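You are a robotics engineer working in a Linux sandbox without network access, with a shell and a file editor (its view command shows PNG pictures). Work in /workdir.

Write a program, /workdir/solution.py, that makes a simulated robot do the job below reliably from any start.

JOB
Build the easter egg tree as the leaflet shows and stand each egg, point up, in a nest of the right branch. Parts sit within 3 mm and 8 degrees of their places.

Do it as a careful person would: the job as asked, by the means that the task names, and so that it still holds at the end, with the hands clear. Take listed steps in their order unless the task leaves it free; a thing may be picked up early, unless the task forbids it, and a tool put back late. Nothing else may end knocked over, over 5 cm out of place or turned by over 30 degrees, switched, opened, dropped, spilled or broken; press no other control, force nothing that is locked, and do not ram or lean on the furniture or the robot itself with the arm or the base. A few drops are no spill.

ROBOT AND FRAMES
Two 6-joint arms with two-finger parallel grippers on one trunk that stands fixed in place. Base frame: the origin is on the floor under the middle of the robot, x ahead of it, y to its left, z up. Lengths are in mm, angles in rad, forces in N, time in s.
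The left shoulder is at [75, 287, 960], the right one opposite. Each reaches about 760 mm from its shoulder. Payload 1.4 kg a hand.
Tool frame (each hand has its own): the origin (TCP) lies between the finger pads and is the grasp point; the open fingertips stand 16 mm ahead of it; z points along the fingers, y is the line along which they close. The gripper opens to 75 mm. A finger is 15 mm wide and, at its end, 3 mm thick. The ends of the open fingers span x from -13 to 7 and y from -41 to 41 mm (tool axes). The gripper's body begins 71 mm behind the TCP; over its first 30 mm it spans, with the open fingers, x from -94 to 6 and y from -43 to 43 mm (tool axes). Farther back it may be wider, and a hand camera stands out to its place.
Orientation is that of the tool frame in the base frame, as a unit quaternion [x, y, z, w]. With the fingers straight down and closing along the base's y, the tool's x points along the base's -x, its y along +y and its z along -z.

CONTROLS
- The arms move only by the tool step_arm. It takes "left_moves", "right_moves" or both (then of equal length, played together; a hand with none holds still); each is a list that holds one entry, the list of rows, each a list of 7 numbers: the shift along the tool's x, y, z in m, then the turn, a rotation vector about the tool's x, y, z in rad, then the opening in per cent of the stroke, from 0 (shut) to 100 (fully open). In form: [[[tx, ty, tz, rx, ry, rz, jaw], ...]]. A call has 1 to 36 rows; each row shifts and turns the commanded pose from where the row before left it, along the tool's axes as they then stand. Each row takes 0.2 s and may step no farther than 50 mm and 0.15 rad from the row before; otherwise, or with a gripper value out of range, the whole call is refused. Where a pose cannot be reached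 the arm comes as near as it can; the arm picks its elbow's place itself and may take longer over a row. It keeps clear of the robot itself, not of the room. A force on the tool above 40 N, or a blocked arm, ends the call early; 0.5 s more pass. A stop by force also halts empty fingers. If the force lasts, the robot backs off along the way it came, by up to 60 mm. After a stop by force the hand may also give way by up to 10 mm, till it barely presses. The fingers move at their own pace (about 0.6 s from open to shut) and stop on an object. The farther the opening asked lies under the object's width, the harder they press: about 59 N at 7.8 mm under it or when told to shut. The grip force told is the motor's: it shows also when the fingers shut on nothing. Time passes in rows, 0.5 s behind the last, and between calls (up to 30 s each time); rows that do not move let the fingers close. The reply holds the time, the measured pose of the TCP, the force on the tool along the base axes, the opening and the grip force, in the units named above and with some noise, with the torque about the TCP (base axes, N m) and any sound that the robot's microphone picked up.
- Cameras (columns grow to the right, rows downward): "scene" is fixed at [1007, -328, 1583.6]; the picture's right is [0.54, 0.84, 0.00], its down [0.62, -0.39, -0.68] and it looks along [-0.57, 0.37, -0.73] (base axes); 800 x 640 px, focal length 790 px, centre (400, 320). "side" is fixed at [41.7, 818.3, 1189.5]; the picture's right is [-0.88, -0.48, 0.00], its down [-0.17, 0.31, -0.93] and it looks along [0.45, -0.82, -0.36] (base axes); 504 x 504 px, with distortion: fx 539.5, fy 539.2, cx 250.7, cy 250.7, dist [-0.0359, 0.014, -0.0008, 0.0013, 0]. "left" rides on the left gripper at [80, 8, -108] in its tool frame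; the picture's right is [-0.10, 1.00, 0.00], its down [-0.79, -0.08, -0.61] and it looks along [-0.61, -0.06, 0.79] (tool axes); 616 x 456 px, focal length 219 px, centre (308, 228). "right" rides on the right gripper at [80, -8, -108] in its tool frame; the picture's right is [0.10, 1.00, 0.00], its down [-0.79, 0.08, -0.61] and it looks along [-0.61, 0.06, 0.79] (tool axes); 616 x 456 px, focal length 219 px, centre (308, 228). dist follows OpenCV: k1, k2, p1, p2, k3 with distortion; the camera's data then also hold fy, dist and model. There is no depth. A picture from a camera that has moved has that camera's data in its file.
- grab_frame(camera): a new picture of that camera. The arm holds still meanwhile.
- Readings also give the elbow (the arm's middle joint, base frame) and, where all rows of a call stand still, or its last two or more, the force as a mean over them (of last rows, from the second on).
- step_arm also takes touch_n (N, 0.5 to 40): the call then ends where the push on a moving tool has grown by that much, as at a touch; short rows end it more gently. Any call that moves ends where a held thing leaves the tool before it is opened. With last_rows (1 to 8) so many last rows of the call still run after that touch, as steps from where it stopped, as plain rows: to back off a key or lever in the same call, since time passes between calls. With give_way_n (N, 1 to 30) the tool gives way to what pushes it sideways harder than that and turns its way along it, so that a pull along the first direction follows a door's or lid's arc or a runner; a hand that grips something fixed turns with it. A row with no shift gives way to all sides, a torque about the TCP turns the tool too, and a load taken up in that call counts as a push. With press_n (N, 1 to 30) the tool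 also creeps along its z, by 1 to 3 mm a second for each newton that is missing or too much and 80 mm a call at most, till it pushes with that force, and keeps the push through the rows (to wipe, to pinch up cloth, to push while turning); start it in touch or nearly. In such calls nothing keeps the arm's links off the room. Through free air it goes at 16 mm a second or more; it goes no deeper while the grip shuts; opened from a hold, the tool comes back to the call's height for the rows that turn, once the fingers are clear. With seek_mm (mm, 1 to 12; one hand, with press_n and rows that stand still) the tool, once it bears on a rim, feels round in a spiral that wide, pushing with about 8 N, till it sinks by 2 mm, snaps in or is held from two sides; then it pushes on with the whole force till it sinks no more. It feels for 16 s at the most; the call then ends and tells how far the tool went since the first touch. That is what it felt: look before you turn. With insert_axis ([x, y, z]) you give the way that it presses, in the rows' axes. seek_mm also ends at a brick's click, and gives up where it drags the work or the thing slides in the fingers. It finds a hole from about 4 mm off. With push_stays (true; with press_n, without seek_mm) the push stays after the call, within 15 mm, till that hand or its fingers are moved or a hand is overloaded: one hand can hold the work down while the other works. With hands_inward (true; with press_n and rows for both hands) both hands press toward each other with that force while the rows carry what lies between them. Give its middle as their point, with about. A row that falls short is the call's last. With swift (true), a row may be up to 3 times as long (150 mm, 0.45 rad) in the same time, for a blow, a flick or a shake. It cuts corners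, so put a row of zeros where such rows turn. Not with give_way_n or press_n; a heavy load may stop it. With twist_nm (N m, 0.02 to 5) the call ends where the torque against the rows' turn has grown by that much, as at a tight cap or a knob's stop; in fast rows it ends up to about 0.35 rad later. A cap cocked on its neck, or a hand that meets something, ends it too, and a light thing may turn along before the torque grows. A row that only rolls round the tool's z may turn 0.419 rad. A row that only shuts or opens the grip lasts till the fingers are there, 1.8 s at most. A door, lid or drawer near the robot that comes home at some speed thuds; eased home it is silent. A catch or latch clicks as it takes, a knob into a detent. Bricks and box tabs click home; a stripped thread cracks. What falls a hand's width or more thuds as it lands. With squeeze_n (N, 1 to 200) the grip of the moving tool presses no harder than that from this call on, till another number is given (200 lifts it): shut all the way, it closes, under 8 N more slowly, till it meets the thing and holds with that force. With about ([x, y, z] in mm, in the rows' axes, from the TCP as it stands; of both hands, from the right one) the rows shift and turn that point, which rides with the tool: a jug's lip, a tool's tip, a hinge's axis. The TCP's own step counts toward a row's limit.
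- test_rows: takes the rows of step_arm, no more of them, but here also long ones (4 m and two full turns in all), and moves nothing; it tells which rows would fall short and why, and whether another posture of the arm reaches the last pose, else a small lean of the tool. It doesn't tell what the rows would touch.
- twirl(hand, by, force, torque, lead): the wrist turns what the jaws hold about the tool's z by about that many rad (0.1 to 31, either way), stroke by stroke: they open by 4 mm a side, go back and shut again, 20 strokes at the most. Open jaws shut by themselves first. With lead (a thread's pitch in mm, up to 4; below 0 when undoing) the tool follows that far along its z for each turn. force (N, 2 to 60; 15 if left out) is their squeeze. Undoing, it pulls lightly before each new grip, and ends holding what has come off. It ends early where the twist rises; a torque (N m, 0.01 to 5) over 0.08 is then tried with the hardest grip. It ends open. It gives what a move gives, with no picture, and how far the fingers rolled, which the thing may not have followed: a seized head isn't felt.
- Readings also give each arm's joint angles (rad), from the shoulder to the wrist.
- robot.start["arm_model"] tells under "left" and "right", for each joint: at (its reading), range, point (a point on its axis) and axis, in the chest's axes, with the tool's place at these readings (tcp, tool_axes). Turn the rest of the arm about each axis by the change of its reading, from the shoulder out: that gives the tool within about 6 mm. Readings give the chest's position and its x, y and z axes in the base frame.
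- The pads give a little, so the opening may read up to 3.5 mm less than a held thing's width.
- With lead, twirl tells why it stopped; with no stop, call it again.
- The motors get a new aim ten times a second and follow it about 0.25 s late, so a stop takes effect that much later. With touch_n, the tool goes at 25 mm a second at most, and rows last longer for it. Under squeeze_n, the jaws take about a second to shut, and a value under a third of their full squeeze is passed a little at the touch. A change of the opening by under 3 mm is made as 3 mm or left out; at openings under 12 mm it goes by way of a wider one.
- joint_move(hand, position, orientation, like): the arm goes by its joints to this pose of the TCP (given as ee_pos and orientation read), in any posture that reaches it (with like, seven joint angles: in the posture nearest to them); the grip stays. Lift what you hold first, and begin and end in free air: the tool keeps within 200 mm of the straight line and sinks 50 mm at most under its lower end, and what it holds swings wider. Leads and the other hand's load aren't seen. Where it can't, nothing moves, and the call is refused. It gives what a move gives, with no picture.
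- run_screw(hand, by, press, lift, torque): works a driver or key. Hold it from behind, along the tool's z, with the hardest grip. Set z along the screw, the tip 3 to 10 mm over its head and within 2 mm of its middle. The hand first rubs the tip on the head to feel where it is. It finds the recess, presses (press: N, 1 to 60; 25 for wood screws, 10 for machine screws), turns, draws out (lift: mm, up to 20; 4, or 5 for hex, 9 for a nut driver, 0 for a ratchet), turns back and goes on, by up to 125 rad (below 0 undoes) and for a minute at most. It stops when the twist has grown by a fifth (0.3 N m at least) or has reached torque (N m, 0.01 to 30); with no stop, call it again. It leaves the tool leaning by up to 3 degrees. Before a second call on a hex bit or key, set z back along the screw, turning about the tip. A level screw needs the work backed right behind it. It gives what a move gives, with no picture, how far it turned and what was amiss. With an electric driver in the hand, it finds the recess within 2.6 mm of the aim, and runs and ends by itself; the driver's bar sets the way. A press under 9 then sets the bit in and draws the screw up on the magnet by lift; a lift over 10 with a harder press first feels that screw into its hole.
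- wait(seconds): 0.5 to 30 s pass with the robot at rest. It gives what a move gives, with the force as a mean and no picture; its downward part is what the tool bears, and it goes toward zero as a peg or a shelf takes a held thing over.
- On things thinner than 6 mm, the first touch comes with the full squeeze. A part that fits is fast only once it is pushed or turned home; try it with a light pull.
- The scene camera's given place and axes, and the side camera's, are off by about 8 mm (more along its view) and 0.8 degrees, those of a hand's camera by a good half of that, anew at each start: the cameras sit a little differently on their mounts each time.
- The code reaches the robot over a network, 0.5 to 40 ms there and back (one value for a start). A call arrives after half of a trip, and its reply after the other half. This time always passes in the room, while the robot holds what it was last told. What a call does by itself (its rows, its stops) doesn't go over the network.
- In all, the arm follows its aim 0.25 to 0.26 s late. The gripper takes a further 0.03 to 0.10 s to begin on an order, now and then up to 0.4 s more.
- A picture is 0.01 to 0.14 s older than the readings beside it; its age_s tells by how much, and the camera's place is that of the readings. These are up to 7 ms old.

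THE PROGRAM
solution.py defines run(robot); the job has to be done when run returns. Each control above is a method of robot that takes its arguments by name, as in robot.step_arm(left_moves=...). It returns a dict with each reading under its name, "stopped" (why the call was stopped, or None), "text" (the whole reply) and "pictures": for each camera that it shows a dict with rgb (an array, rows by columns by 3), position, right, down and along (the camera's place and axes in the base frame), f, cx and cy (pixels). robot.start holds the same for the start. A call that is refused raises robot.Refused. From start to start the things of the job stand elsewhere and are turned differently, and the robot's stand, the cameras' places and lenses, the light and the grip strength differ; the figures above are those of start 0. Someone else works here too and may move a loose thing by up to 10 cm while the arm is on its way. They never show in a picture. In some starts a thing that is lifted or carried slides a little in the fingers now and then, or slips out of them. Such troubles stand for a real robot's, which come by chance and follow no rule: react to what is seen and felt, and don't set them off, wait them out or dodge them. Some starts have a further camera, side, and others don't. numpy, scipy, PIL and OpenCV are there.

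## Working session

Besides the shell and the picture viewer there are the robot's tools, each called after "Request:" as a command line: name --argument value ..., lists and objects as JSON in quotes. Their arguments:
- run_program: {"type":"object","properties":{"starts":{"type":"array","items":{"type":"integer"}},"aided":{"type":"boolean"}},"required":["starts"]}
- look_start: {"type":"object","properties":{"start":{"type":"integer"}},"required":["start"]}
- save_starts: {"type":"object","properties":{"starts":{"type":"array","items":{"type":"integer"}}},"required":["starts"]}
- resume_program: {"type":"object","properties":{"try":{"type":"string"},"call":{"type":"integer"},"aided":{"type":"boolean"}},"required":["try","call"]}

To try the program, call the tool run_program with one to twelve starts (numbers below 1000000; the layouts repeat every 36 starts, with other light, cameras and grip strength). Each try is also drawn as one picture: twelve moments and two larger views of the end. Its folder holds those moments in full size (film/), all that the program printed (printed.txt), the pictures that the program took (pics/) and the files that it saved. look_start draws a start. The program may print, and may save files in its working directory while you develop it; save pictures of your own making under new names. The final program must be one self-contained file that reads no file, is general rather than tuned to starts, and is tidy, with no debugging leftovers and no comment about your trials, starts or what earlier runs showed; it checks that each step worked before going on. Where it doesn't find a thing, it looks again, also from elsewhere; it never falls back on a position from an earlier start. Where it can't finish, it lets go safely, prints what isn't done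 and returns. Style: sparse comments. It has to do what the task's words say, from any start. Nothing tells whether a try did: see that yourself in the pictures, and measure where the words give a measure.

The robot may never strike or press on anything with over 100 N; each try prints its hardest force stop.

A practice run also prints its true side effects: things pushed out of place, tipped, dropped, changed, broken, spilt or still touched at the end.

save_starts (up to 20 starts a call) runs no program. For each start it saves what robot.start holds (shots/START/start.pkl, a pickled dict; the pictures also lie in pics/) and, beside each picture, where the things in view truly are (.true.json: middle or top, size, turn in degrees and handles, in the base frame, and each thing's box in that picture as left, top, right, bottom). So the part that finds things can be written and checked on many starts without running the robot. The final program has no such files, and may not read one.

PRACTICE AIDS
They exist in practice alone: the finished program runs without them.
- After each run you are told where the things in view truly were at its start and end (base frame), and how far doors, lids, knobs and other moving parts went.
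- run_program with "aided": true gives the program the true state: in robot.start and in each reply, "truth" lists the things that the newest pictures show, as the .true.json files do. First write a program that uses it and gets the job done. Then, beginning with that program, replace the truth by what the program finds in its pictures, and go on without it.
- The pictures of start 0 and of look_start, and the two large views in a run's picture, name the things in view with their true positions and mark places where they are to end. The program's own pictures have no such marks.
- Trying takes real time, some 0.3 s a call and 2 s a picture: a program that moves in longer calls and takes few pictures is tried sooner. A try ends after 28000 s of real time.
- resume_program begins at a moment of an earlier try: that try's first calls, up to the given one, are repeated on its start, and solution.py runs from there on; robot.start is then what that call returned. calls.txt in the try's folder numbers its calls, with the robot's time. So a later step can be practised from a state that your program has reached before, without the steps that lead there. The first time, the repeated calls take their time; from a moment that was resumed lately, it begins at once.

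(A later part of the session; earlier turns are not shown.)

```bash
cd /workdir; cat src/c_vision.py
```

```text
# ---------------------------------------------------------------- seeing

def mode(samples, start, width):
    for _ in range(6):
        weight = np.exp(-0.5 * (((samples - start) / width) ** 2).sum(1))
        start = (weight @ samples + 2 * start) / (weight.sum() + 2)
    return start


TONE_LEAST, TONE_STEP, TONE_CELLS = np.array([-0.9, -1.1, -2.4]), np.array([0.016, 0.02, 0.15]), (140, 140, 22)


@cache
def colour_table():
    """The odds of each stuff, on a grid of colours."""
    cells, table = np.float32(np.indices(TONE_CELLS).reshape(3, -1).T * TONE_STEP + TONE_LEAST), []
    for path, spread in COLOURS.values():
        beads = np.concatenate([np.linspace(a, b, 8) for a, b in zip(path, path[1:])])
        table.append(((1 + cdist(cells / spread, beads / spread, 'sqeuclidean') / 8) ** -5.5).mean(1) / np.prod(spread) / 16)
    return np.float32(table)


def camera(picture):
    return pose(picture['position'], Rotation.from_matrix(np.c_[picture['right'], picture['down'], picture['along']]).as_matrix())


class View:
    """A picture from a camera whose pose is the body `eye`."""

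    def __init__(self, picture, eye):
        self.eye, self.f = eye, picture['f']
        self.centre = np.array([picture['cx'], picture['cy']]) - 0.5
        self.rgb = cv2.GaussianBlur(np.asarray(picture['rgb'], np.float32), (0, 0), 0.6)
        self.size = np.array(self.rgb.shape[1::-1])
        r, g, b = np.log(self.rgb + 8).transpose(2, 0, 1)
        self.tone = np.stack([r - g, g - b, (r + g + b) / 3], -1)

    def project(self, points):
        c = apply(inv(self.eye.T), points)
        return c[..., :2] / np.maximum(c[..., 2:], 1e-3) * self.f + self.centre

    def inside(self, u, border=0):
        return ((u >= border) & (u <= self.size - 1 - border)).all(-1)

    def rays(self, u):
        return unit(np.c_[(u - self.centre) / self.f, np.ones(len(u))])

    def cast(self, things, u):
        T = self.eye.T
        return cast(things, T[:3, 3], self.rays(u) @ T[:3, :3].T)

    def grid(self, step):
        return np.mgrid[:self.size[1]:step, :self.size[0]:step][::-1].transpose(1, 2, 0)

    def at(self, image, u):
        u = np.rint(np.clip(u, 0, self.size - 1)).astype(int)
        return image[u[..., 1], u[..., 0]]

    def balance(self, things, board=None):
        """Rate each pixel as each stuff, with the board and the table setting the colours. Returns the board's."""
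        u = self.grid(8).reshape(-1, 2)
        tones, on_board = self.at(self.tone, u), self.cast(things, u)[2] == STUFFS.index('board')
        width, step = np.array([0.05, 0.07, 0.4]), np.mean(COLOURS['table'][0], 0)
        if board is None:
            fits = [np.exp(-0.5 * (((tones[:, None] - tones[on_board][::5] - d) / width) ** 2).sum(2)) for d in (0, step)]
            board = tones[on_board][::5][(fits[0][on_board].sum(0) * fits[1].sum(0)).argmax()]
        board = mode(tones[on_board], board, width)
        table = mode(tones[~on_board], board + step, width)
        light = table - step if (self.at(self.rgb, u)[on_board, 0] > 250).sum() > 0.3 * on_board.sum() else board
        cells = [np.ravel_multi_index(np.moveaxis(np.rint((self.tone - zero - TONE_LEAST) / TONE_STEP).astype(int), 2, 0), TONE_CELLS, 'clip')
                 for zero in (light, board)]
        self.odds = np.array([odds[cells[i in PALE]] for i, odds in enumerate(colour_table())])
        # For each stuff: 1 where a pixel may be of it, -1 where it is plainly another, 0 where that cannot be told.
        rival = self.odds[:-1].max(0)
        agree = self.odds > rival / 5
        agree[PALE] = agree[PALE].any(0)
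        akin = agree.copy()
        for kin in (REDS, GREENS, OCHRES):
            akin[kin] |= agree[kin].any(0)
        self.verdict = (np.int8(agree) - ~akin) * (rival > np.maximum(self.odds[-1], 0.3))
        return board

    def verdicts(self, stuff, u):
        col, row = np.moveaxis(np.clip(u + 0.5, 0, self.size - 1).astype(int), -1, 0)
        return self.verdict[stuff, row, col] * self.inside(u)

    def samples(self, things, wanted, margin):
        """Points on the wanted things, in the camera's axes, with their stuffs; small patches get more than their share."""
        u = np.mgrid[-margin:self.size[0] + margin:6, -margin:self.size[1] + margin:6].reshape(2, -1).T
        depth, owner, stuff, _ = self.cast(things, u)
        patch = (owner + 1) * len(STUFFS) + stuff
        chance = np.sqrt(32 / np.bincount(patch)[patch]) * np.array([thing in wanted for thing in things] + [False])[owner]
        keep = np.random.default_rng(0).random(len(u)) < chance
        return self.rays(u[keep]) * depth[keep, None], stuff[keep]

    def discord(self, points, stuff, moves=np.zeros((1, 6))):
        """For each small move of the camera, the share of the points that fall on a wrong colour."""
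        c = points - moves[:, None, :3] - np.cross(moves[:, None, 3:], points)
        verdict = self.verdicts(stuff, c[..., :2] / np.maximum(c[..., 2:], 1) * self.f + self.centre)
        return ((verdict < 0).sum(1) + 5) / ((verdict != 0).sum(1) + 20)

    def align(self, things, wanted, cov, rng):
        """Move the camera, within the doubt `cov`, to where the picture's colours best agree with the things."""
        root, (points, stuff) = np.linalg.cholesky(cov), self.samples(things, wanted, 48)
        tries, best = rng.normal(size=(900, 6)), np.zeros((1, 6))
        for _ in range(7):
            tries = np.r_[best, tries]
            best = tries[np.argsort(self.discord(points, stuff, tries @ root.T) + 0.006 * (tries ** 2).sum(1))[:20]]
            tries = best[rng.integers(20, size=250)] + rng.multivariate_normal(np.zeros(6), np.cov(best.T) * 0.4, 250)
        self.eye.local = self.eye.local @ screw(root @ best[0])

    def locate(self, things, wanted, enough=0.45, widenings=(0, 2, 10, 4, 40)):
        """Fit the camera to the edges of the wanted things, by way of their colours if need be. Returns the fit's merit."""
        eye, start, cov, rng = self.eye, self.eye.local, self.eye.cov, np.random.default_rng(0)
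        best, wide = (-np.inf, start), cov + np.diag(np.repeat([2, 0.01], 3) ** 2)
        for i, widening in enumerate(widenings):
            eye.local, eye.cov = best[1] if i % 2 else start, wide * widening if widening else cov
            if widening:
                self.align(things, wanted, eye.cov, rng)
            refine([self], things, [eye], (12, 6, 3), wanted)
            found, off = self.last.found, twist(inv(start) @ eye.local)
            merit = found.sum() / (len(found) + 20) - 2 * self.discord(*self.samples(things, wanted, 0))[0]
            best = max(best, (merit - 0.02 * np.sqrt(off @ np.linalg.solve(wide, off)), eye.local), key=lambda fit: fit[0])
            if best[0] > enough:
                break
        merit, eye.local = best
        return merit

    def outline(self, things, wanted):
        """Points on the visible edges of the wanted things, their normals in the picture and what is on either side."""
        eye, parts = self.eye.T[:3, 3], []
        for thing in wanted:
            T = thing.T
            origin = apply(inv(T), eye)
            for solid in thing.solids:
                front = (solid.planes[:, :3] @ origin + solid.planes[:, 3] > 0)[solid.faces]
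                ends = solid.ends[(front[:, 0] != front[:, 1]) | (front.all(1) & solid.sharp)]
                gap = (6 if thing.kind == 'board' else 3) * max(np.linalg.norm(origin - solid.centre), 100) / self.f
                marks = np.r_[0, np.cumsum(np.linalg.norm(ends[:, 1] - ends[:, 0], axis=1))]
                along = np.arange(gap / 2, marks[-1], gap)
                k = np.searchsorted(marks, along) - 1
                way = unit(ends[k, 1] - ends[k, 0])
                x = ends[k, 0] + way * (along - marks[k])[:, None]
                rows = np.c_[x, apply(T, x), way @ T[:3, :3].T, np.full(len(x), things.index(thing))]
                ringed = (thing.kind in EGGS) & (rows[:, 5] < BOARD_LEVEL + 10)
                parts.append(rows[(x[:, 2] > solid.span[0]) & (x[:, 2] < solid.span[1]) & ~ringed])
        rows = np.concatenate(parts)
        rows = rows[self.inside(self.project(rows[:, 3:6]), 4)]
        local, world, way, owner = rows[:, :3], rows[:, 3:6], rows[:, 6:9], rows[:, 9].astype(int)
        u, far = self.project(world), np.linalg.norm(world - eye, axis=1)
        n = unit(self.project(world + 0.1 * way) - u) @ [[0, 1], [-1, 0]]
        depth, met, stuff, normal = (a.reshape(3, len(u), *a.shape[1:])
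                                     for a in self.cast(things, np.r_[u, u - 1.2 * n, u + 1.2 * n]))
        hidden = (depth[0] < far - 1) | ((met[1:] != owner) & (depth[1:] < far - 8)).any(0) | (met[1:] != owner).all(0)
        plain = (stuff[1] == stuff[2]) & ((normal[1] * normal[2]).sum(1) > 0.8) & (abs(depth[1] - depth[2]) < 8)
        keep = ~hidden & ~plain & (stuff[1:] != STUFFS.index('grip')).any(0)
        outward = (met[1] == owner) * 1.0 - (met[2] == owner)
        return SimpleNamespace(local=local[keep], owner=owner[keep], u=u[keep], n=n[keep], sides=stuff[1:, keep], outward=outward[keep])

    def across(self, m, steps):
        """The colours at these steps (pixels) across the outline m, and where they were taken."""
        line = np.float32(m.u[:, None] + m.n[:, None] * steps[:, None])
        beside = np.float32(m.n @ [[0, 1], [-1, 0]])[:, None]
        if not len(line):
            return np.zeros((0, len(steps), 3)), line
        return sum(cv2.remap(self.rgb, line + k * beside, None, cv2.INTER_LINEAR, borderMode=cv2.BORDER_REPLICATE)
                   for k in (-1, 0, 1)) / 3, line

    def match(self, things, wanted, reach):
        """The outline, with the best edge within reach (pixels) across each point and how good that edge is."""
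        m = self.outline(things, wanted)
        steps = np.arange(-reach - 5, reach + 5.1, 0.5)
        rgb, line = self.across(m, steps)
        slope = np.linalg.norm(np.gradient(rgb, axis=1), axis=2) * 2
        pixel = np.rint(np.clip(line, 0, self.size - 1)).astype(int)
        first, second = (self.odds[side[:, None], pixel[..., 1], pixel[..., 0]] for side in m.sides)
        vote = ndimage.uniform_filter1d((first - second) / (first + second + 1), 7, axis=1)
        change = (np.roll(vote, 6, 1) - np.roll(vote, -6, 1)) / 2
        alike = np.isin(m.sides, [STUFFS.index('bird'), STUFFS.index('board')]).all(0) | (m.sides[0] == m.sides[1])
        trust = np.where(alike[:, None], 0.3 * (reach < 5), np.clip(change + 0.2 * (reach < 5), 0, 1))
        peak = (slope >= np.roll(slope, 1, 1)) & (slope >= np.roll(slope, -1, 1)) & (abs(steps) <= reach) & (slope > 2.5)
        merit = peak * trust * np.minimum(slope / 12, 1)
        j = np.clip((merit * slope ** 0.3 * np.exp(-0.5 * (steps / reach) ** 2)).argmax(1), 1, len(steps) - 2)
        a, b, c = (slope[np.arange(len(j)), j + k] for k in (-1, 0, 1))
        m.goal = m.u + m.n * (steps[j] + np.clip(0.25 * (a - c) / np.minimum(a - 2 * b + c, -1e-6), -1, 1))[:, None]
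        m.weight = merit[np.arange(len(j)), j]
        return m


def refine(views, things, free, reaches, wanted=None):
    """Move the free bodies until the things' outlines lie on the edges in the views.

    Returns, for each thing, how many outline points were in sight and which share of them found an edge.
    """
    priors = [(vars(body).pop('rest', body.local), np.linalg.inv(body.cov)) for body in free]
    for reach in reaches:
        matches = [view.match(things, wanted or things, reach) for view in views]
        for tolerance in np.array([1, 0.7, 0.5, 0.4]) * reach / 4 + 0.3:
            H, g = block_diag(*[P for _, P in priors]), np.concatenate(
                [P @ twist(inv(body.local) @ rest) for body, (rest, P) in zip(free, priors)])
            poses = np.array([thing.T for thing in things])
            for view, m in zip(views, matches):
                world = np.einsum('nij,nj->ni', poses[m.owner, :3], np.c_[m.local, np.ones(len(m.local))])
                m.miss = ((m.goal - view.project(world)) * m.n).sum(1)
                c = apply(inv(view.eye.T), world)
                push = (np.c_[m.n, -(m.n * c[:, :2]).sum(1) / c[:, 2]] * view.f / c[:, 2:]) @ view.eye.T[:3, :3].T
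                J = np.zeros((len(world), 6 * len(free)))
                for i, body in enumerate(free):
                    sign = np.array([body in thing.chain() for thing in things])[m.owner] * 1.0 - (body is view.eye)
                    k, T = np.flatnonzero(sign), body.T
                    along = push[k] @ T[:3, :3] * sign[k, None]
                    J[k, 6 * i:6 * i + 6] = np.c_[along, np.cross(apply(inv(T), world[k]), along)]
                weight = m.weight / (1 + (m.miss / tolerance) ** 2) ** 2 / max(0.7, tolerance) ** 2
                # Blur and shade shift and swell each outline as a whole, by a part of a pixel.
                slack = np.c_[0.2 * m.n, 0.4 * m.outward][:, None] * (m.owner[:, None] == np.unique(m.owner))[..., None]
                rows = np.c_[J, m.miss, slack.reshape(len(J), 3 * slack.shape[1])]
                M, n = rows.T @ (rows * weight[:, None]), len(g) + 1
                M = M[:n, :n] - M[:n, n:] @ np.linalg.solve(M[n:, n:] + np.eye(len(M) - n), M[n:, :n])
                H, g = H + M[:-1, :-1], g + M[:-1, -1]
            for body, d in zip(free, np.linalg.solve(H, g).reshape(-1, 6)):
                body.local = body.local @ screw(d)
    cov = np.linalg.inv(H)
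    for i, body in enumerate(free):
        body.cov = cov[6 * i:6 * i + 6, 6 * i:6 * i + 6]
    for view, m in zip(views, matches):
        view.last, m.found = m, (m.weight > 0.05) & (abs(m.miss) < 1)
    owner, found = np.concatenate([m.owner for m in matches]), np.concatenate([m.found for m in matches])
    return {thing: ((owner == i).sum(), found[owner == i].sum() / max((owner == i).sum(), 1)) for i, thing in enumerate(things)}


# ---------------------------------------------------------------- finding

LYING_EGG = (4, 4, 0.5, 1.5, 1.5, 15)


def resting(kind):
    """The ways a thing can rest on a level surface, as poses about a point of that surface."""
    def spun(T, step, end=360):
        return [upright((0, 0, 0), yaw) @ T for yaw in np.arange(0, end, step) * DEG]

    if kind in REACH:
        return spun(np.eye(4), 4, 180)
    if kind == 'bird':
        sides = [pose((0, 32 * s, 13.5), turn(0, 99 * s * DEG)) for s in (-1, 1)]
        return spun(np.eye(4), 8) + spun(sides[0], 8) + spun(sides[1], 8)
    lying = pose((-24, 0, 13.5), turn(1, np.pi / 2)) if kind == 'trunk piece' else pose((-21.3, 0, 27), turn(1, 104 * DEG))
    return [np.eye(4)] + ([] if kind == 'foot' else spun(lying, 15))


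@cache
def skin(kind):
    """Points spread over a thing's surface, with their normals, the area each stands for and their stuff."""
    rng, parts = np.random.default_rng(0), []
    solids = [solid for solid in SHAPES[kind] if solid.span != UNSEEN]
    for solid in solids:
        t = solid.triangles
        area = np.linalg.norm(np.cross(t[:, 1] - t[:, 0], t[:, 2] - t[:, 0]), axis=1) / 2
        k = rng.choice(len(t), 400, p=area / area.sum())
        points = np.einsum('nk,nkj->nj', rng.dirichlet([1, 1, 1], 400), t[k])
        bare = np.flatnonzero(np.all([(other.distance(points) > 0.19) | (other is solid) for other in solids], 0))
        few = bare[:180 // len(solids)]
        parts.append((points[few], solid.normals[k[few]], np.full(len(few), area.sum() * len(bare) / 400 / len(few)),
                      np.full(len(few), solid.stuff)))
    return [np.concatenate(a) for a in zip(*parts)]


def likeness(views, things, thing):
    """A thing's pixels: the share with a wrong colour (of its worst stuff), the count with the right one, the share in sight."""
    points, normals, area, stuff = skin(thing.kind)
    points, normals, tally, shown = apply(thing.T, points), normals @ thing.T[:3, :3].T, np.zeros((3, len(STUFFS))), 0
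    for view in views:
        to_eye, u = view.eye.T[:3, 3] - points, view.project(points)
        far = np.linalg.norm(to_eye, axis=1)
        facing, bare = (to_eye * normals).sum(1) / far, view.cast(things, u)[0] > far - 1.5
        pixels, verdict = area * facing * (facing > 0.3) * (view.f / far) ** 2, view.verdicts(stuff, u) * bare
        tally += [np.bincount(stuff, pixels * view.inside(u) * (verdict == sign), len(STUFFS)) for sign in (-1, 0, 1)]
        shown = max(shown, pixels @ (bare & view.inside(u)) / pixels.sum())
    return SimpleNamespace(wrong=(tally[0] / ((1, 0.5, 1) @ tally + 30)).max(), right=tally[2].sum(), shown=shown)


def gains(view, things):
    """For every third pixel: how much better each stuff explains it than the things do, and their depth."""
    u = view.grid(3)
    depth, _, stuff, _ = view.cast(things, u.reshape(-1, 2))
    odds, stuff = view.odds[:, ::3, ::3], stuff.reshape(u.shape[:2])
    known = np.where(stuff < 2, odds[:2].max(0), np.take_along_axis(odds, stuff[None], 0)[0])
    return np.clip(np.log((odds + 1) / (known + 1)), -2.5, 2.5) * view.verdict[:, ::3, ::3].any(0), depth.reshape(u.shape[:2])


def evidence(views, maps, surface, T, shifts):
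    """How much a thing posed at T and moved by each of the shifts adds to explaining the views."""
    points, normals, area, stuff = surface
    points, normals, total = apply(T, points), normals @ T[:3, :3].T, 0
    for view, (gain, depth) in zip(views, maps):
        to_eye = view.eye.T[:3, 3] - points - shifts[:, None]
        far = np.linalg.norm(to_eye, axis=2)
        pixels = area * np.maximum((to_eye * normals).sum(2), 0) * view.f ** 2 / far ** 3
        u = view.project(points + shifts[:, None])
        col, row = np.moveaxis(((np.clip(u, 0, view.size - 3) + 1.5) / 3).astype(int), 2, 0)
        total = total + (gain[stuff, row, col] * pixels * view.inside(u) * (depth[row, col] > far - 6)).sum(1)
    return total


def candidates(views, things, kind, spots, seats):
    """The likeliest poses of one more thing of this kind, resting on one of the spots, and the seats that it may be in."""
    maps, surface, rests = [gains(view, things) for view in views], skin(kind), resting(kind)
    hint = 0
    for view, (gain, _) in zip(views, maps):
        near, u = ndimage.uniform_filter(gain[SHAPES[kind][0].stuff], 3), view.project(spots + UP * 16)
        hint = hint + np.maximum(near[tuple((np.clip(u, 0, view.size - 1)[:, ::-1] / 3).astype(int).T)], 0) * view.inside(u)
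    spots = spots[np.argsort(-hint)[:max(min((hint > 0.5).sum(), 900), 1)]]
    scores = np.array([evidence(views, maps, surface, T, spots) for T in rests])
    ways, least = np.array([T[:3, 2] for T in rests]), max(0.2 * scores.max(), 30)
    found = []
    for standing in (True, False) * 4:
        i, j = np.unravel_index((scores * ((ways[:, 2:] > 0.5) == standing)).argmax(), scores.shape)
        if scores[i, j] > least:
            found.append(shifted(rests[i], spots[j]))
            scores[np.ix_(np.linalg.norm(ways - ways[i], axis=1) < 1, np.linalg.norm(spots - spots[j], axis=1) < 14)] = 0
    return found, [T for T in seats if evidence(views, maps, surface, T, np.zeros((1, 3)))[0] > least]


def wings(view, things):
    """The red patches in a view that have pale wood all round them and are none of the things, each as its pixels."""
    red = view.odds[REDS].max(0) > np.delete(view.odds, REDS, 0).max(0)
    pale = view.odds[PALE].max(0) > np.delete(view.odds, PALE, 0).max(0) / 4
    labels, found = ndimage.label(red, np.ones((3, 3)))[0], []
    for i, (rows, cols) in enumerate(ndimage.find_objects(labels)):
        window = np.s_[max(rows.start - 5, 0):rows.stop + 5, max(cols.start - 5, 0):cols.stop + 5]
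        away, green = ndimage.distance_transform_edt(labels[window] != i + 1), view.rgb[window][..., 1]
        rim = (away > 2) & (away < 3.5)
        if 8 < (away == 0).sum() < 3000 and pale[window][rim].mean() > 0.65:
            half = (np.percentile(green[away == 0], 10) + np.median(green[rim])) / 2
            patch, rim = (np.argwhere(mask)[:, ::-1] + (window[1].start, window[0].start) for mask in ((away < 2) & (green < half), rim))
            within, around = (np.isin(view.cast(things, u)[2], REDS).sum() / max(len(u), 1) for u in (patch, rim))
            vivid = len(patch) > 20 and np.percentile(view.at(view.tone, patch)[:, 0], 80) > np.median(view.at(view.tone, rim)[:, 0]) + 0.35
            if vivid and (within < 0.2 or around > within - 0.15):
                found.append(patch)
    return found


def bird_candidates(views, things, kind, spots, seats):
    """The bird has the board's colour, so it is sought by its wing: resting poses that lay the wing on a red patch."""
    found, best = [], []
    for view in views:
        eye = view.eye.T[:3, 3]
        for patch, rest, level in product(wings(view, things), resting(kind), (spots[:, 2].min(), spots[:, 2].max())):
            ray = view.eye.T[:3, :3] @ np.r_[(patch.mean(0) - view.centre) / view.f, 1]
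            corners = apply(rest, [(x, -7.4 * np.sign(ray @ rest[:3, 1]), z) for x, z in WING]) + UP * level
            shift = eye + ray * (corners[:, 2].mean() - eye[2]) / ray[2] - corners.mean(0)
            triangle = np.c_[view.project(corners + shift), np.ones(3)]
            shared = (np.c_[patch, np.ones(len(patch))] @ np.linalg.pinv(triangle) > -0.03).all(1).sum()
            overlap = shared / (abs(np.linalg.det(triangle)) * 0.6 + len(patch) - shared)
            if overlap > 0.65 and ray[2] < 0 and np.linalg.norm(spots - shift - UP * level, axis=1).min() < 9:
                found.append((shifted(rest, shift + UP * level), overlap))
    for T, _ in sorted(found, key=lambda pair: -pair[1]):
        if all(np.linalg.norm((T - other)[:3] * (1, 1, 1, 0.02)) > 0.5 for other in best):
            best.append(T)
    return best[:12], seats


def riders(things, thing):
    return [other for other in things if thing in other.chain()]


def fit_alone(views, things, thing, T, spread, reaches):
    """Fit one thing, with all that it carries, from the pose T, and tell how well the views bear it out."""
    thing.put(T, spread, thing.parent)
    refine(views, things, [thing], reaches, riders(things, thing))
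    found, weight, miss = np.concatenate([(view.last.found, view.last.weight, view.last.miss) for view in views], 1)
    fit = likeness(views, things, thing)
    fit.quality = (found + weight * np.exp(-2 * miss ** 2)).sum() / (len(miss) + 10) - fit.wrong
    fit.share, fit.T, fit.cov = found.sum() / max(len(miss), 1), thing.T, thing.cov
    return fit


def as_it_is(views, things, thing, favour):
    """The thing's present estimate as a fit, favoured over others."""
    T, cov = thing.T, thing.cov
    fit = fit_alone(views, things, thing, T, np.ones(6), (3, 1.5))
    fit.T, fit.cov, fit.quality = T, cov, fit.quality + favour
    return fit


def keep_best(thing, fits):
    best = max(fits, key=lambda fit: fit.quality)
    thing.put(best.T, np.zeros(6), thing.parent)
    thing.cov = best.cov
    return best


def fit_spin(views, things, thing):
    """Turn a thing with a square peg about its axis to where the peg's edges stand out best."""
    start, angles, scores = thing.local, np.arange(-45, 45, 3) * DEG, []
    for angle in angles:
        thing.local, score = start @ upright((0, 0, 0), angle), 0
        for view in views:
            m = view.outline(things, [thing])
            tones = np.log(view.across(m, np.arange(-1.4, 1.5, 0.7))[0][m.local[:, 2] > PEGS[thing.kind][0] + 1] + 8)
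            contrast = np.linalg.norm(tones[:, 2:] - tones[:, :-2], axis=2).max(1)
            score += (contrast / (contrast + 0.12) - 0.3).sum()
        scores.append(score + np.exp(-(angle / 0.15) ** 2))
    thing.local = start @ upright((0, 0, 0), angles[np.argmax(scores)])
    thing.cov[5, 5] += (2 * DEG) ** 2
    refine(views, things, [thing], (2, 1.5), [thing])


def fit_tipping(views, things, branch):
    """Fit a branch and all above it, trying the angles that an egg may have tipped it to."""
    level = upright(branch.T[:3, 3], heading(branch.T))
    poses = [branch.T] + [level @ pose(R=turn(1, angle * DEG)) for angle in (0, -3.5, 3.5, -7, 7)]
    keep_best(branch, [fit_alone(views, things, branch, T, (3, 2, 1, 2, 2, 1.5), (7, 3, 1.5)) for T in poses])


def fit_tilt(views, things, egg, usual):
    """Fit an egg from its usual pose, which is favoured, from its present one and from poses that are rolled over."""
    def fit(T):
        return fit_alone(views, things, egg, T, (3, 3, 3, 8, 8, 8), (6, 3, 1.5))

    def rolled(T, angle, count):
        belly = pose(UP * EGG_BELLY)
        return [fit(T @ belly @ screw(np.r_[0, 0, 0, turn(2, k * 2 * np.pi / count)[0] * angle * DEG]) @ inv(belly)) for k in range(count)]

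    present, cov = egg.T, egg.cov
    plain = fit_alone(views, things, egg, usual, (2, 2, 1, 2, 2, 2), (5, 2.5, 1.5))
    plain.quality += 0.12
    if np.allclose(usual, present):
        plain.T, plain.cov = present, cov
    fits = [plain, fit(present)] + rolled(usual, 28, 5)
    if keep_best(egg, fits).share < 0.75:
        fits += rolled(usual, 75, 7)
    best = keep_best(egg, fits)
    reverse = best.T @ pose(UP * 55, turn(0, np.pi))
    return best if best is plain else keep_best(egg, fits + rolled(best.T, 20, 4) + [fit(reverse)])


def fit_lying(views, things, egg):
    """Fit a loose egg as standing after all, or as lying on its side and pointing any way."""
    belly, (standing, *lying) = apply(egg.T, UP * EGG_BELLY), resting(egg.kind)
    belly[2] = BOARD_LEVEL - 12 * (belly[2] < BOARD_LEVEL + 14.5)
    fits = [as_it_is(views, things, egg, 0.06)] if abs(egg.T[2, 2] - lying[0][2, 2]) < 0.08 else []
    fits += [fit_alone(views, things, egg, shifted(T, belly), LYING_EGG, (6, 3, 1.5)) for T in [standing] + lying[::2]]
    return keep_best(egg, fits)


def fit_slid(views, things, part, way):
    """Fit a held part as if it had slid along the fingers."""
    poses = [shifted(part.T, way * far) for far in (-5, 4, 8, 13, 18)]
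    return keep_best(part, [as_it_is(views, things, part, 0.08)] + [
        fit_alone(views, things, part, T, (2, 2, 2, 1.5, 1.5, 1.5), (5, 2.5, 1.5)) for T in poses])


def fit_widely(views, things, thing, axes, spread):
    """Fit a thing from many poses that are strewn round its present one by `spread` (mm, degrees) in the given axes."""
    rng, fits = np.random.default_rng(0), [as_it_is(views, things, thing, 0.15)]
    for scale in np.linspace(1.2, 0.4, 24):
        best = keep_best(thing, fits)
        if best.share > 0.8:
            break
        frame = pose(apply(best.T, skin(thing.kind)[0].mean(0)), axes)
        T = frame @ screw(rng.normal(size=6) * spread * np.repeat([scale, scale * DEG], 3)) @ inv(frame) @ best.T
        fits.append(fit_alone(views, things, thing, T, (4, 4, 4, 6, 6, 6), (10, 5, 2.5, 1.5)))
    return keep_best(thing, fits)


def find(views, things, kind, spots, seats):
    """The best fit of one more thing of this kind to the views, with the trust that it earns; or None."""
    thing, fits = Thing(kind, np.eye(4), np.ones(6)), []
    for seated, poses in enumerate((bird_candidates if kind == 'bird' else candidates)(views, things, kind, spots, seats)):
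        for T in poses:
            lying = lean(T) > 1
            spread = LYING_EGG if kind in EGGS else (5, 5, 2, 10, 10, 15)
            spread = (3, 3, 3, 5, 5, 10) if seated else spread if lying else (5, 5, 0.1, 0.1, 0.1, 15)
            fit = fit_alone(views, things + [thing], thing, T, spread, (8, 4, 2, 1.5))
            if seated and kind in EGGS:
                fit = fit_tilt(views, things + [thing], thing, T)
            fit.thing = Thing(kind, fit.T, spread)
            fit.trust = (fit.quality + 0.25 * (kind == 'bird') - (0.25 if kind in EGGS else 0.1) * lying) * min(fit.shown / (0.5 if seated else 0.7), 1)
            if fit.quality > 0.35 and fit.wrong < 0.3 and fit.right > 60 and (seated or Room(things).gap(part_balls(kind, fit.T)) > -6):
                fits.append(fit)
    return max(fits, key=lambda fit: fit.trust * fit.right ** 0.2, default=None)


def find_board(view, level):
    """Where a level board at this height best lies between table on all sides, as the view shows it."""
    area = Thing('board', upright((450, 0, level)), np.ones(6))
    area.solids = [Solid(box((-250, 250), (-600, 600), (-1, 0)), 'board')]
    view.balance([area])
    cells = np.mgrid[50:950:5, -800:800:5].transpose(1, 2, 0)
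    u = view.project(np.dstack([cells, np.full(cells.shape[:2], level)]))
    table, board = view.at(view.odds[0], u), view.at(view.odds[1], u)
    vote = np.float32((board - table) / (board + table + 1) * view.inside(u))
    best = []
    for yaw in np.arange(-9, 10, 3) * DEG:
        off = abs(np.mgrid[-230:231:5, -440:441:5].transpose(1, 2, 0) @ turn(2, yaw)[:2, :2]) - (150, 370)
        edge = off.max(2)
        score = cv2.filter2D(vote, -1, np.float32(np.where(edge < 0, 0.3 + 0.7 * (edge > -40), -1.0 * (edge < 40))),
                             borderType=cv2.BORDER_CONSTANT)
        best.append((score.max(), yaw, *cells.reshape(-1, 2)[score.argmax()]))
    _, yaw, x, y = max(best)
    return upright((x, y, level), yaw)
```

```bash
cd /workdir; cat src/d_arm.py src/e_plan.py
```

```text
# ---------------------------------------------------------------- arms

class Mishap(Exception):
    """A step did not go as it should."""


UPPER, FORE, WRIST, BEND, TCP = 264.0, 252.24, 74.0, 0.24017, np.array([44.0, 0.0, 166.3])
LOWEST = np.array([-2.3, -1.45, 0.44, -1.47, -1.47, -1.97])
HIGHEST = np.array([2.3, 1.97, 2.95, 1.47, 1.47, 1.97])
PLAY = np.array([3.0, 1.0, 0.7, 0.8, 2.0, 1.3]) / 1000
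LAG = np.array([(-7, -28, -22, -19, -13, -13), (6, 22, 16, 16, 11, 12)]) / 1000
# How far off the joints' zeros, their sag, the pose of the arm's foot and that of the camera's mount may be.
DOUBT = np.diag(np.r_[0.018, 0.025, 0.025, 0.055, 0.05, 0.055, [0.014] * 6, np.repeat([11, 0.012, 3.5, 0.008], 3)] ** 2)
STROKE, SPARE = 75.0, 0.07


def links(q):
    """The middles of the shoulder, the elbow and both wrist joints, from the arm's foot."""
    pitch = np.cumsum(q[1:4]) - (0, BEND, 0)
    out = 20 + np.r_[0, np.cumsum((UPPER, FORE, WRIST) * np.sin(pitch))]
    return np.c_[out * np.cos(q[0]), out * np.sin(q[0]), np.r_[0, np.cumsum((UPPER, FORE, WRIST) * np.cos(pitch))]]


def forward(q):
    R = turn(2, q[0]) @ turn(1, q[1] + q[2] + q[3]) @ turn(0, q[4]) @ turn(2, q[5])
    return pose(links(q)[3] + R @ TCP, R)


def inverse(T):
    wrist = T[:3, 3] - T[:3, :3] @ TCP
    swing = np.arctan2(wrist[1], wrist[0])
    M = turn(2, swing).T @ T[:3, :3]
    pitch = np.arctan2(M[0, 2], M[2, 2]) % (2 * np.pi)
    out, up = np.hypot(wrist[0], wrist[1]) - 20 - WRIST * np.sin(pitch), wrist[2] - WRIST * np.cos(pitch)
    bend = np.arccos(np.clip((out ** 2 + up ** 2 - UPPER ** 2 - FORE ** 2) / (2 * UPPER * FORE), -1, 1))
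    lift = np.arctan2(out, up) - np.arctan2(FORE * np.sin(bend), UPPER + FORE * np.cos(bend))
    return np.array([swing, lift, bend + BEND, pitch - lift - bend - BEND,
                     -np.arcsin(np.clip(M[1, 2], -1, 1)), np.arctan2(M[1, 0], M[1, 1])])


def load(q):
    """Roughly, the weight's lever on each joint."""
    levers = 0.62 * np.sin(np.cumsum(q[1:4]))
    return np.r_[0, np.cumsum(levers[::-1])[::-1], 0.4 * np.sin(q[4]) * np.cos(q[1:4].sum()), 0]


def slopes(f, x):
    """How the pose f(x) moves, in its own axes, with each element of x."""
    back = inv(f(x))
    return np.array([twist(back @ f(x + d)) for d in 1e-5 * np.eye(len(x))]).T / 1e-5


@cache
def hand_balls(opening):
    """Balls (x, y, z, radius) that fill out the hand, in the tool's axes."""
    z = np.array([15.5, 9, 1, -8, -18, -28, -38, -49, -60])
    backs, thicks = np.interp(-z, (-16, 11, 37, 60), (-7, -26, -47, -92)), np.interp(-z, (-16, 11, 37, 60), (3, 7, 17, 24))
    balls = [(x, side * (opening / 2 + y), c, np.interp(-c, (0, 60), (0, 4)))
             for c, back, thick in zip(z, backs, thicks) for x in np.linspace(back, 6.5, int((6.5 - back) / 11) + 2)
             for side in (-1, 1) for y in (0, thick)]
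    balls += [(x, y, -79, 10) for x in np.linspace(-86, -2, 7) for y in np.linspace(-35, 35, 6)]
    balls += [(-44, 0, c, 32) for c in (-105, -125, -145, -170)] + [(-82, 0, -98, 17)]
    return np.array(balls + [(x, 0, -120, 13) for x in range(-5, 75, 15)] + [(86, y, -116, 17) for y in (-7, 7)])


class Arm:
    """One arm: its readings, a running estimate of how they differ from the truth, and its moves."""

    def __init__(self, robot, name):
        self.robot, self.name, self.sign = robot, name, 1 if name == 'right' else -1
        self.foot = pose((60, -300 * self.sign, 960))
        self.read(robot.start)
        self.command, self.jaw, self.side, self.held = self.told, STROKE, np.zeros(6), None
        picture = robot.start['pictures'].get(name) or robot.grab_frame(camera=name)['pictures'][name]
        self.mount = inv(self.told) @ camera(picture)
        self.lag, self.bias, self.doubt = LAG.copy(), np.zeros(24), DOUBT.copy()
        self.eye, self.tone, self.forearm = Body(np.eye(4)), None, Thing('forearm', np.eye(4), np.ones(6))
        self.hand = Thing('hand', inv(self.mount), (4, 4, 4, 0.3, 0.3, 0.3), self.eye)
        self.predict()
        self.home = self.joints(pose((340, -250 * self.sign, 970), downward(0, 5 * DEG)))
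        self.park = self.joints(pose((280, -460 * self.sign, 970), downward(-0.5 * self.sign, 0)))

    def read(self, reply):
        self.reply, self.opening = reply, reply[self.name + '_grip_width']
        j = reply[self.name + '_joint angles']
        self.q = np.array([self.sign * j[0], j[1], j[3], j[4], self.sign * (j[5] - np.pi / 2), self.sign * j[6]])
        self.take(pose(reply[self.name + '_ee_pos'], Rotation.from_quat(reply[self.name + '_orientation']).as_matrix()), 0.001)

    def take(self, told, leeway):
        """Bring the joint angles, which may be off by about `leeway`, into line with the tool's pose as it is read."""
        scale, self.told = np.repeat([10, 1400], 3), told
        J, off = slopes(forward, self.q) * scale[:, None], twist(inv(self.foot @ forward(self.q)) @ told) * scale
        self.q = self.q + np.linalg.solve(J.T @ J + np.eye(6) / leeway ** 2, J.T @ off)

    def snap(self):
        """A new picture. The arm may have crept on since its last move; the picture's data tell where to."""
        picture = self.robot.grab_frame(camera=self.name)['pictures'][self.name]
        self.take(camera(picture) @ inv(self.mount), 0.01)
        self.predict()
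        return View(picture, self.eye)

    def eye_at(self, q, side, bias):
        true = q + bias[:6] + bias[6:12] * load(q) - PLAY * side
        return self.foot @ screw(bias[12:18]) @ forward(true) @ self.mount @ screw(bias[18:])

    def predict(self):
        self.eye.local = self.expected = self.eye_at(self.q, self.side, self.bias)
        self.H = slopes(lambda bias: self.eye_at(self.q, self.side, bias), self.bias)
        self.eye.cov = self.spread = self.H @ self.doubt @ self.H.T + np.diag(np.repeat([0.1, 3e-4], 3) ** 2)
        self.before = self.foot @ screw(self.bias[12:18])
        self.after = self.mount @ screw(self.bias[18:]) @ self.hand.local
        self.hand.solids = hand_shape(self.opening)
        self.forearm.local = self.foot @ pose(links(self.q)[1], turn(2, self.q[0]) @ turn(1, self.q[1] + self.q[2] - BEND))

    def allow(self):
        """Raise the doubt until it covers the camera's pose as first fitted; further fits keep to what was expected."""
        seen = self.eye.local
        off = twist(inv(self.expected) @ seen)
        for share in 0.002 * 2.0 ** np.arange(10):
            if off @ np.linalg.solve(self.spread, off) < 30:
                break
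            self.doubt = self.doubt + share * DOUBT
            self.predict()
        self.eye.local, self.eye.rest, self.eye.cov = seen, self.expected, self.spread

    def learn(self):
        """Take the camera's pose as fitted to a picture into the estimate."""
        seen, cov = self.eye.local, self.eye.cov
        gain = self.doubt @ self.H.T @ np.linalg.inv(self.spread)
        for _ in range(2):
            self.bias = self.bias + gain @ twist(inv(self.eye_at(self.q, self.side, self.bias)) @ seen)
        self.doubt = self.doubt - gain @ (self.spread - cov) @ gain.T
        self.predict()

    def tool(self, q, side=0):
        return self.before @ forward(q + self.bias[:6] + self.bias[6:12] * load(q) - PLAY * side) @ self.after

    def unsure(self, q):
        """By how many mm the tool may lie beside where it is expected at q."""
        J = slopes(lambda bias: self.eye_at(q, 0, bias) @ self.hand.local, self.bias)[:3]
        return np.sqrt(np.trace(J @ self.doubt @ J.T))

    def joints(self, T, side=0, spare=0):
        """The readings at which the tool is truly at T, or None if they lie over `spare` beyond the ranges in use."""
        q = inverse(inv(self.before) @ T @ inv(self.after)) - self.bias[:6] + PLAY * side
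        q = q - self.bias[6:12] * load(q)
        return q if (q > LOWEST - spare).all() and (q < HIGHEST + spare).all() and q[2] + self.bias[2] > 0.3 else None

    def balls(self, q, hand):
        """Balls that fill out the arm at q, with the given ones in its hand."""
        joints = apply(self.foot, links(q))
        motor = joints[3] - turn(2, q[0]) @ turn(1, q[1:4].sum()) @ (62, 0, 0)
        limbs = np.concatenate([np.linspace(a, b, n) for a, b, n in zip(joints, joints[1:], (5, 7, 2))] + [[motor]])[2:]
        return np.r_[np.c_[apply(self.tool(q), hand[:, :3]), hand[:, 3]], np.c_[limbs, np.full(len(limbs), 42)]]

    def send(self, aims, rest, **options):
        """Command the joint angles one after the other, then hold still for `rest` rows."""
        rows, jaw = [], float(np.clip(self.jaw / STROKE * 100, 0, 100))
        for aim in aims:
            goal = self.foot @ forward(aim)
            whole = twist(inv(self.command) @ goal)
            for left in range(int(max(np.linalg.norm(whole[:3]) / 48, np.linalg.norm(whole[3:]) / 0.145)) + 1, 0, -1):
                d = twist(inv(self.command) @ goal) / left
                self.command = self.command @ screw(d)
                rows.append([*map(float, d[:3] / 1000), *map(float, d[3:]), jaw])
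        rows += [[0, 0, 0, 0, 0, 0, jaw]] * rest
        start = self.q
        for i in range(0, len(rows), 36):
            reply = self.robot.step_arm(**{self.name + '_moves': [rows[i:i + 36]]}, **options)
            trouble = reply['stopped'] or next((key for key in reply if 'out of reach' in key), None)
            self.read(reply)
            if trouble:
                self.restart()
                break
            if self.held and self.opening < 8:
                trouble = f'the {self.held.kind} is lost'
                break
        self.doubt[:6, :6] += np.eye(6) * (0.004 ** 2 * np.linalg.norm(self.q - start) + 0.0003 ** 2)
        self.predict()
        if trouble:
            raise Mishap(f'the {self.name} arm stopped: {trouble}')

    def restart(self):
        """After a stop, make the commanded pose a known one again."""
        self.command = shifted(self.told, UP * 3)
        try:
            self.robot.joint_move(hand=self.name, position=self.command[:3, 3].tolist(), like=list(self.reply[self.name + '_joint angles']),
                                  orientation=Rotation.from_matrix(self.command[:3, :3]).as_quat().tolist())
        except self.robot.Refused:
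            self.command = self.told
        self.read(self.robot.wait(seconds=0.5))

    def friction(self, q):
        """By how much each joint trails its command at q, going down and going up its range."""
        return self.lag * (1 + 0.6 * (abs(load(q)) - (0, 1, 0.68, 0.2, 0.1, 0)))

    def follow(self, route, pace=42, ease=False, free=True):
        """Go through the joint angles of the route, at `pace` mm a row, commanding ahead by the joints' friction.

        With ease, the commands end in the middle of the friction, where no joint creeps on. A free move shows the friction.
        """
        aims, q, run = [], self.q, np.zeros(6)
        for goal in route:
            d = twist(inv(forward(q)) @ forward(goal))
            count = int(max(np.linalg.norm(d[:3]) / pace, np.linalg.norm(d[3:]) / 0.12, abs(goal - q).max() / 0.15)) + 1
            step = (goal - q) / count
            for _ in range(count):
                q, run = q + step, np.where(step * run > 0, run + step, step)
                self.side = np.clip(self.side + step / 0.003, -1, 1)
                aims.append(q + ([1 - self.side, 1 + self.side] * self.friction(q)).mean(0))
        self.send(aims + ([aims[-1], aims[-1], q + self.friction(q).mean(0)] if ease else []), 0 if ease else 2)
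        for i in np.flatnonzero(free & (abs(run) > 0.009)):
            self.lag[int(run[i] > 0), i] += 0.4 * np.clip(q[i] - self.q[i], -0.01, 0.01)
        self.lag = LAG * np.clip(self.lag / LAG, 0.15, 1.8)

    def line(self, T, pace=14):
        """Take the tool straight to T."""
        start = self.hand.T
        d = twist(inv(start) @ T)
        count = int(np.linalg.norm(d[:3]) / 25) + 1
        route = [self.joints(start @ screw(d * (k + 1) / count), 0, SPARE) for k in range(count)]
        if route[-1] is None:
            raise Mishap(f'the {self.name} arm cannot reach')
        self.follow([q for q in route if q is not None], pace, free=False)

    def run_up(self, away):
        """A small step in all joints, enough to free each from its friction, that moves the tool about by `away`."""
        J = self.hand.T[:3, :3] @ slopes(self.tool, self.q)[:3]
        least, plain = np.array([9, 20, 16, 16, 15, 15]) / 1000, np.linalg.pinv(J) @ away
        steps = [signs * np.maximum(least, signs * plain) for signs in map(np.array, product((-1, 1), repeat=6))]
        return min((step for step in steps if step[1] < 0), key=lambda step: np.linalg.norm(J @ step - away))

    def hit(self, T, away):
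        """Back off and come to T, so that every joint ends moving and lands alike each time."""
        back = self.run_up(away)
        q = self.joints(T, -np.sign(back), SPARE)
        if q is None:
            raise Mishap(f'the {self.name} arm cannot reach')
        self.follow([q + back, q + back, q + back / 2, q], 40, ease=True)

    def dip(self, angle):
        """Lower the arm by the shoulder alone; friction holds the other joints where they are."""
        aim = self.q + self.friction(self.q).mean(0)
        aim[1] = self.q[1] + self.friction(self.q)[1, 1]
        self.side[1] = 1
        self.send([aim + np.eye(6)[1] * angle * k / 3 for k in (1, 2, 3)], 2)

    def shut(self, force):
        self.jaw = 0
        self.send([], 3, squeeze_n=force)

    def open(self, opening):
        """Stop leaning on what is held, then let go."""
        self.send([self.q + self.friction(self.q).mean(0)], 0)
        self.jaw = opening
        self.send([], 1)


# ---------------------------------------------------------------- planning

CEILING, LEVERS = 1040, np.array([450, 450, 330, 220, 160, 90])
FINGER = np.array([(6.5, 16), (-7, 16), (-26, -11)])


def downward(swing, tilt):
    """The fingers pointing down, then tilted about their closing line (below 0: the camera goes low) and swung round."""
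    return turn(2, swing) @ np.diag([-1.0, 1, -1]) @ turn(1, tilt)


def apart(a, b):
    return cdist(a[:, :3], b[:, :3]) - a[:, 3:] - b[:, 3]


class Room:
    """What is in the way: the solids of some things, and some balls."""

    def __init__(self, things, balls=np.zeros((0, 4))):
        placed = [(thing.T, solid) for thing in things for solid in thing.solids]
        self.bounds = np.array([[*apply(T, solid.centre), solid.radius] for T, solid in placed]).reshape(-1, 4)
        self.planes, self.balls = [solid.planes @ inv(T) for T, solid in placed], balls

    def gap(self, balls, least=25.0):
        near = apart(self.bounds, balls) < least
        for i in np.flatnonzero(near.any(1)):
            some, planes = balls[near[i]], self.planes[i]
            least = min(least, ((some[:, :3] @ planes[:, :3].T + planes[:, 3]).max(1) - some[:, 3]).min())
        return apart(self.balls, balls).min(initial=least)


def fixture(points, parent, stuff='grip'):
    thing = Thing('fixture', np.eye(4), np.ones(6))
    thing.parent, thing.solids = parent, [Solid(points, stuff, UNSEEN)]
    return thing


def part_balls(kind, T):
    return np.c_[apply(T, skin(kind)[0][::2]), np.ones(len(skin(kind)[0][::2]))]


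def grasps(kind, T, ways):
    """Ways to hold a part that rests at T, in families that come to the same where it may be set down in `ways` turns.

    A hold gives the tool's pose in the part's axes and the point and width between the pads; a rough one is unfit for pegs.
    """
    lying, families = lean(T) > 0.8, {}
    swings, tilts = np.arange(0, 360, 360 / max(ways, 24)), range(-90, 36, 10 if ways < 30 else 5)
    if lying:
        swings = np.arctan2(T[2, 1], T[2, 0]) / DEG + np.array([0, 180, -15, 15, 165, 195])
        tilts = [sign * tilt for sign in (-1, 1) for tilt in (35, 42, 48, 55, 62, 75, 90, 105, 120)]

    def hold(point, clear, width, swings=swings, tilts=tilts, rough=False, axes=np.eye(3)):
        """The point between the pads, the height that the fingertips stay above, the width and how the hand may be turned."""
        return point, clear, width, swings, tilts, rough, axes

    if kind in REACH:
        holds = [hold((0, 0, 7), 2.5, 24.6, (0, 180))]
        holds += [hold((x, 0, 9), 2.5, 45.8, (30, 150, 210, 330), (-20, -35, -50), True) for x in (-REACH[kind], REACH[kind])]
    elif kind == 'bird':
        holds = [hold((0, 0, 50.5), 0, 58, (90, 270), rough=True) if lying else hold((0, 0, 37), 27, 14.8, (0, 180))]
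    elif kind == 'trunk piece' and lying:
        along = T[:3, :3].T @ turn(2, np.arctan2(T[1, 2], T[0, 2]))
        holds = [hold((0, 0, 21), 6, 27), hold((0, 0, 31), 0, 62, (90, 270), (15, 0, -20, -40), True, along)]
    else:
        holds = [hold((0, 0, 24), 6, 27) if kind == 'trunk piece' else hold((0, 0, 24.5), 14.5, 42)]
    bottom = apply(T, np.concatenate([solid.points for solid in SHAPES[kind]]))[:, 2].min()
    for point, clear, width, swings, tilts, rough, axes in holds:
        for swing, tilt in product(swings, tilts):
            R, depth = axes @ downward(swing * DEG, tilt * DEG), 3
            for M, spare in ((T[:3, :3] @ R, apply(T, point)[2] - bottom - 2.5), (R, point[2] - clear)):
                if M[2, 2] < -0.45:
                    depth = max(depth, ((-FINGER @ M[2, ::2]).max() + abs(M[2, 1]) * (width / 2 + 12) - spare) / -M[2, 2])
            grasp = SimpleNamespace(T=pose(point - R[:, 2] * min(depth, 14), R), point=point, width=width, rough=rough)
            turns = (swing + 0.01) * ways // 360
            families.setdefault(rounded(upright((0, 0, 0), -turns * 2 * np.pi / ways) @ grasp.T), []).append(grasp)
    return list(families.values())


def rounded(T):
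    return (np.rint(T[:3] * [50, 50, 50, 2] + 0.01) + 0.0).tobytes()


def strain(q):
    """A cost for postures near the ends of the joints' ranges, and for a stretched arm."""
    if q is None:
        return np.inf
    left = np.minimum(q - LOWEST, HIGHEST - q)
    return ((60 * np.maximum(0.2 - left, 0) ** 2 + 250 * np.maximum(-left, 0)).sum()
            + 40 * max(load(q)[1] - 1.45, 0) ** 2 + 120 * max(0.7 - q[2], 0) ** 2)


class Rater:
    """Rates the tool's poses at a place and straight above it, by the arm's posture and the room round the hand."""

    def __init__(self, things, supports, balls):
        self.room, self.floor, self.known = Room([thing for thing in things if thing not in supports], balls), Room(supports), {}

    def __call__(self, arm, T, opening, lift, least=0):
        key = arm, opening, lift, rounded(T)
            self.known[key] = self.rate(arm, T, hand_balls(opening), lift, least)

    def rate(self, arm, T, hand, lift, least):
        postures, cost = [arm.joints(shifted(T, UP * up), 0, 0.035 - 0.01 * least) for up in (0, lift)], 0
        if postures[0] is None or postures[1] is None:
            return np.inf
        for q in (*postures, np.mean(postures, 0)):
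            balls = arm.balls(q, hand)
            gap = min(self.room.gap(balls, 14), self.floor.gap(balls[balls[:, 3] > 5], 14))
            sunk = -self.floor.gap(balls, 0)
            if gap < least or sunk > 1 - least:
                return np.inf
            cost = max(cost, strain(q) + ((14 - gap) / 4) ** 2 + 6 * max(3 - gap, 0) + 15 * sunk + q[4] ** 2 / 2)
        over = arm.joints(shifted(T, UP * (lift + 40)))
        roofed = over is not None and self.room.gap(arm.balls(over, hand), 8) < 8
        return cost + 5 * roofed + (T[2, 0] + 0.2) ** 2 * 2 + max(q[0] * arm.sign, 0)


def route(arm, goal, room, hand, effort):
    """Joint angles, one a row, that take the arm to the goal well clear of the room but for both ends; or None."""
    rng, ends = np.random.default_rng(0), [(balls, room.gap(balls)) for balls in (arm.balls(q, hand) for q in (arm.q, goal))]
    front = np.flatnonzero(hand[:, 3] < 2)

    def free(q):
        balls = arm.balls(q, hand)
        margin = min([20] + [gap - 1 + 0.15 * max(np.linalg.norm((balls - end)[front], axis=1).max() - 35, 0) for end, gap in ends])
        return balls[0, 2] < CEILING and room.gap(balls, margin) >= margin

    def between(a, b, step):
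        return np.linspace(a, b, int(np.linalg.norm(arm.balls(a, hand) - arm.balls(b, hand), axis=1).max() / step) + 2)[1:]

    def grow(tree, aim):
        """Lengthen the tree's nearest path toward the aim as far as it is free."""
        path = min(tree, key=lambda path: np.linalg.norm((path[-1] - aim) * LEVERS))
        way = list(takewhile(free, between(path[-1], aim, 8)))
        if way:
            tree.append(path + way[-1:])
        return way and way[-1]

    trees, aim = ([[arm.q]], [[goal]]), goal
    for turn_no in range(effort):
        near, far = trees[turn_no % 2], trees[1 - turn_no % 2]
        reached = [] if aim is None else grow(near, aim)
        if len(reached) and np.array_equal(grow(far, reached), reached):
            break
        if rng.random() < 0.6:
            step = rng.normal(size=3) * rng.choice([10, 40]) + UP * rng.choice([20, 70])
            aim = arm.joints(shifted(arm.tool(far[rng.integers(len(far))][-1]), step))
        else:
            aim = np.clip(rng.dirichlet([1, 1, 1]) @ [arm.q, goal, arm.home] + rng.normal(size=6) * 0.3, LOWEST, HIGHEST)
    else:
        return None
    corners = trees[0][-1] + trees[1][-1][::-1]
    marks, q, rows = [q for a, b in zip(corners, corners[1:]) for q in between(a, b, 30)], arm.q, []
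    while marks:
        k = next((k for k in range(len(marks) - 1, 0, -1) if all(map(free, between(q, marks[k], 8)[::-1]))), 0)
        spent = 0
        for q in between(q, marks[k], 4):
            spent += 4 / np.clip(1.6 * room.gap(arm.balls(q, hand)), 8, 40)
            if spent >= 0.9:
                rows, spent = rows + [q], 0
        marks, rows = marks[k + 1:], rows + [q]
    return rows


def vantages(arm, target, worth):
    """Postures with the target in the camera's view, the best first: near, and with a line of sight of high worth."""
    found = []
    for bearing, out, up, aside, tilt in product(range(0, 360, 30), (70, 120, 180, 260), (40, 90, 150), (0, -35, 35, -70, 70), (0, -20, -40)):
        T = pose(target + turn(2, bearing * DEG) @ (-out, 0, up), downward((bearing + aside) * DEG, tilt * DEG))
        camera = T @ arm.mount
        x, y, z = apply(inv(camera), target)
        if abs(x) < 0.95 * z and -0.7 * z < y < 0.45 * z and T[2, 3] < 1030:
            q, ray = arm.joints(T), target - camera[:3, 3]
            if strain(q) < 1:
                found.append(((worth(unit(ray)) if worth else 1) * 200 / max(np.linalg.norm(ray), 190) - 0.06 * np.linalg.norm(q - arm.q), q))
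    return [q for _, q in sorted(found, key=lambda pair: -pair[0])]
```

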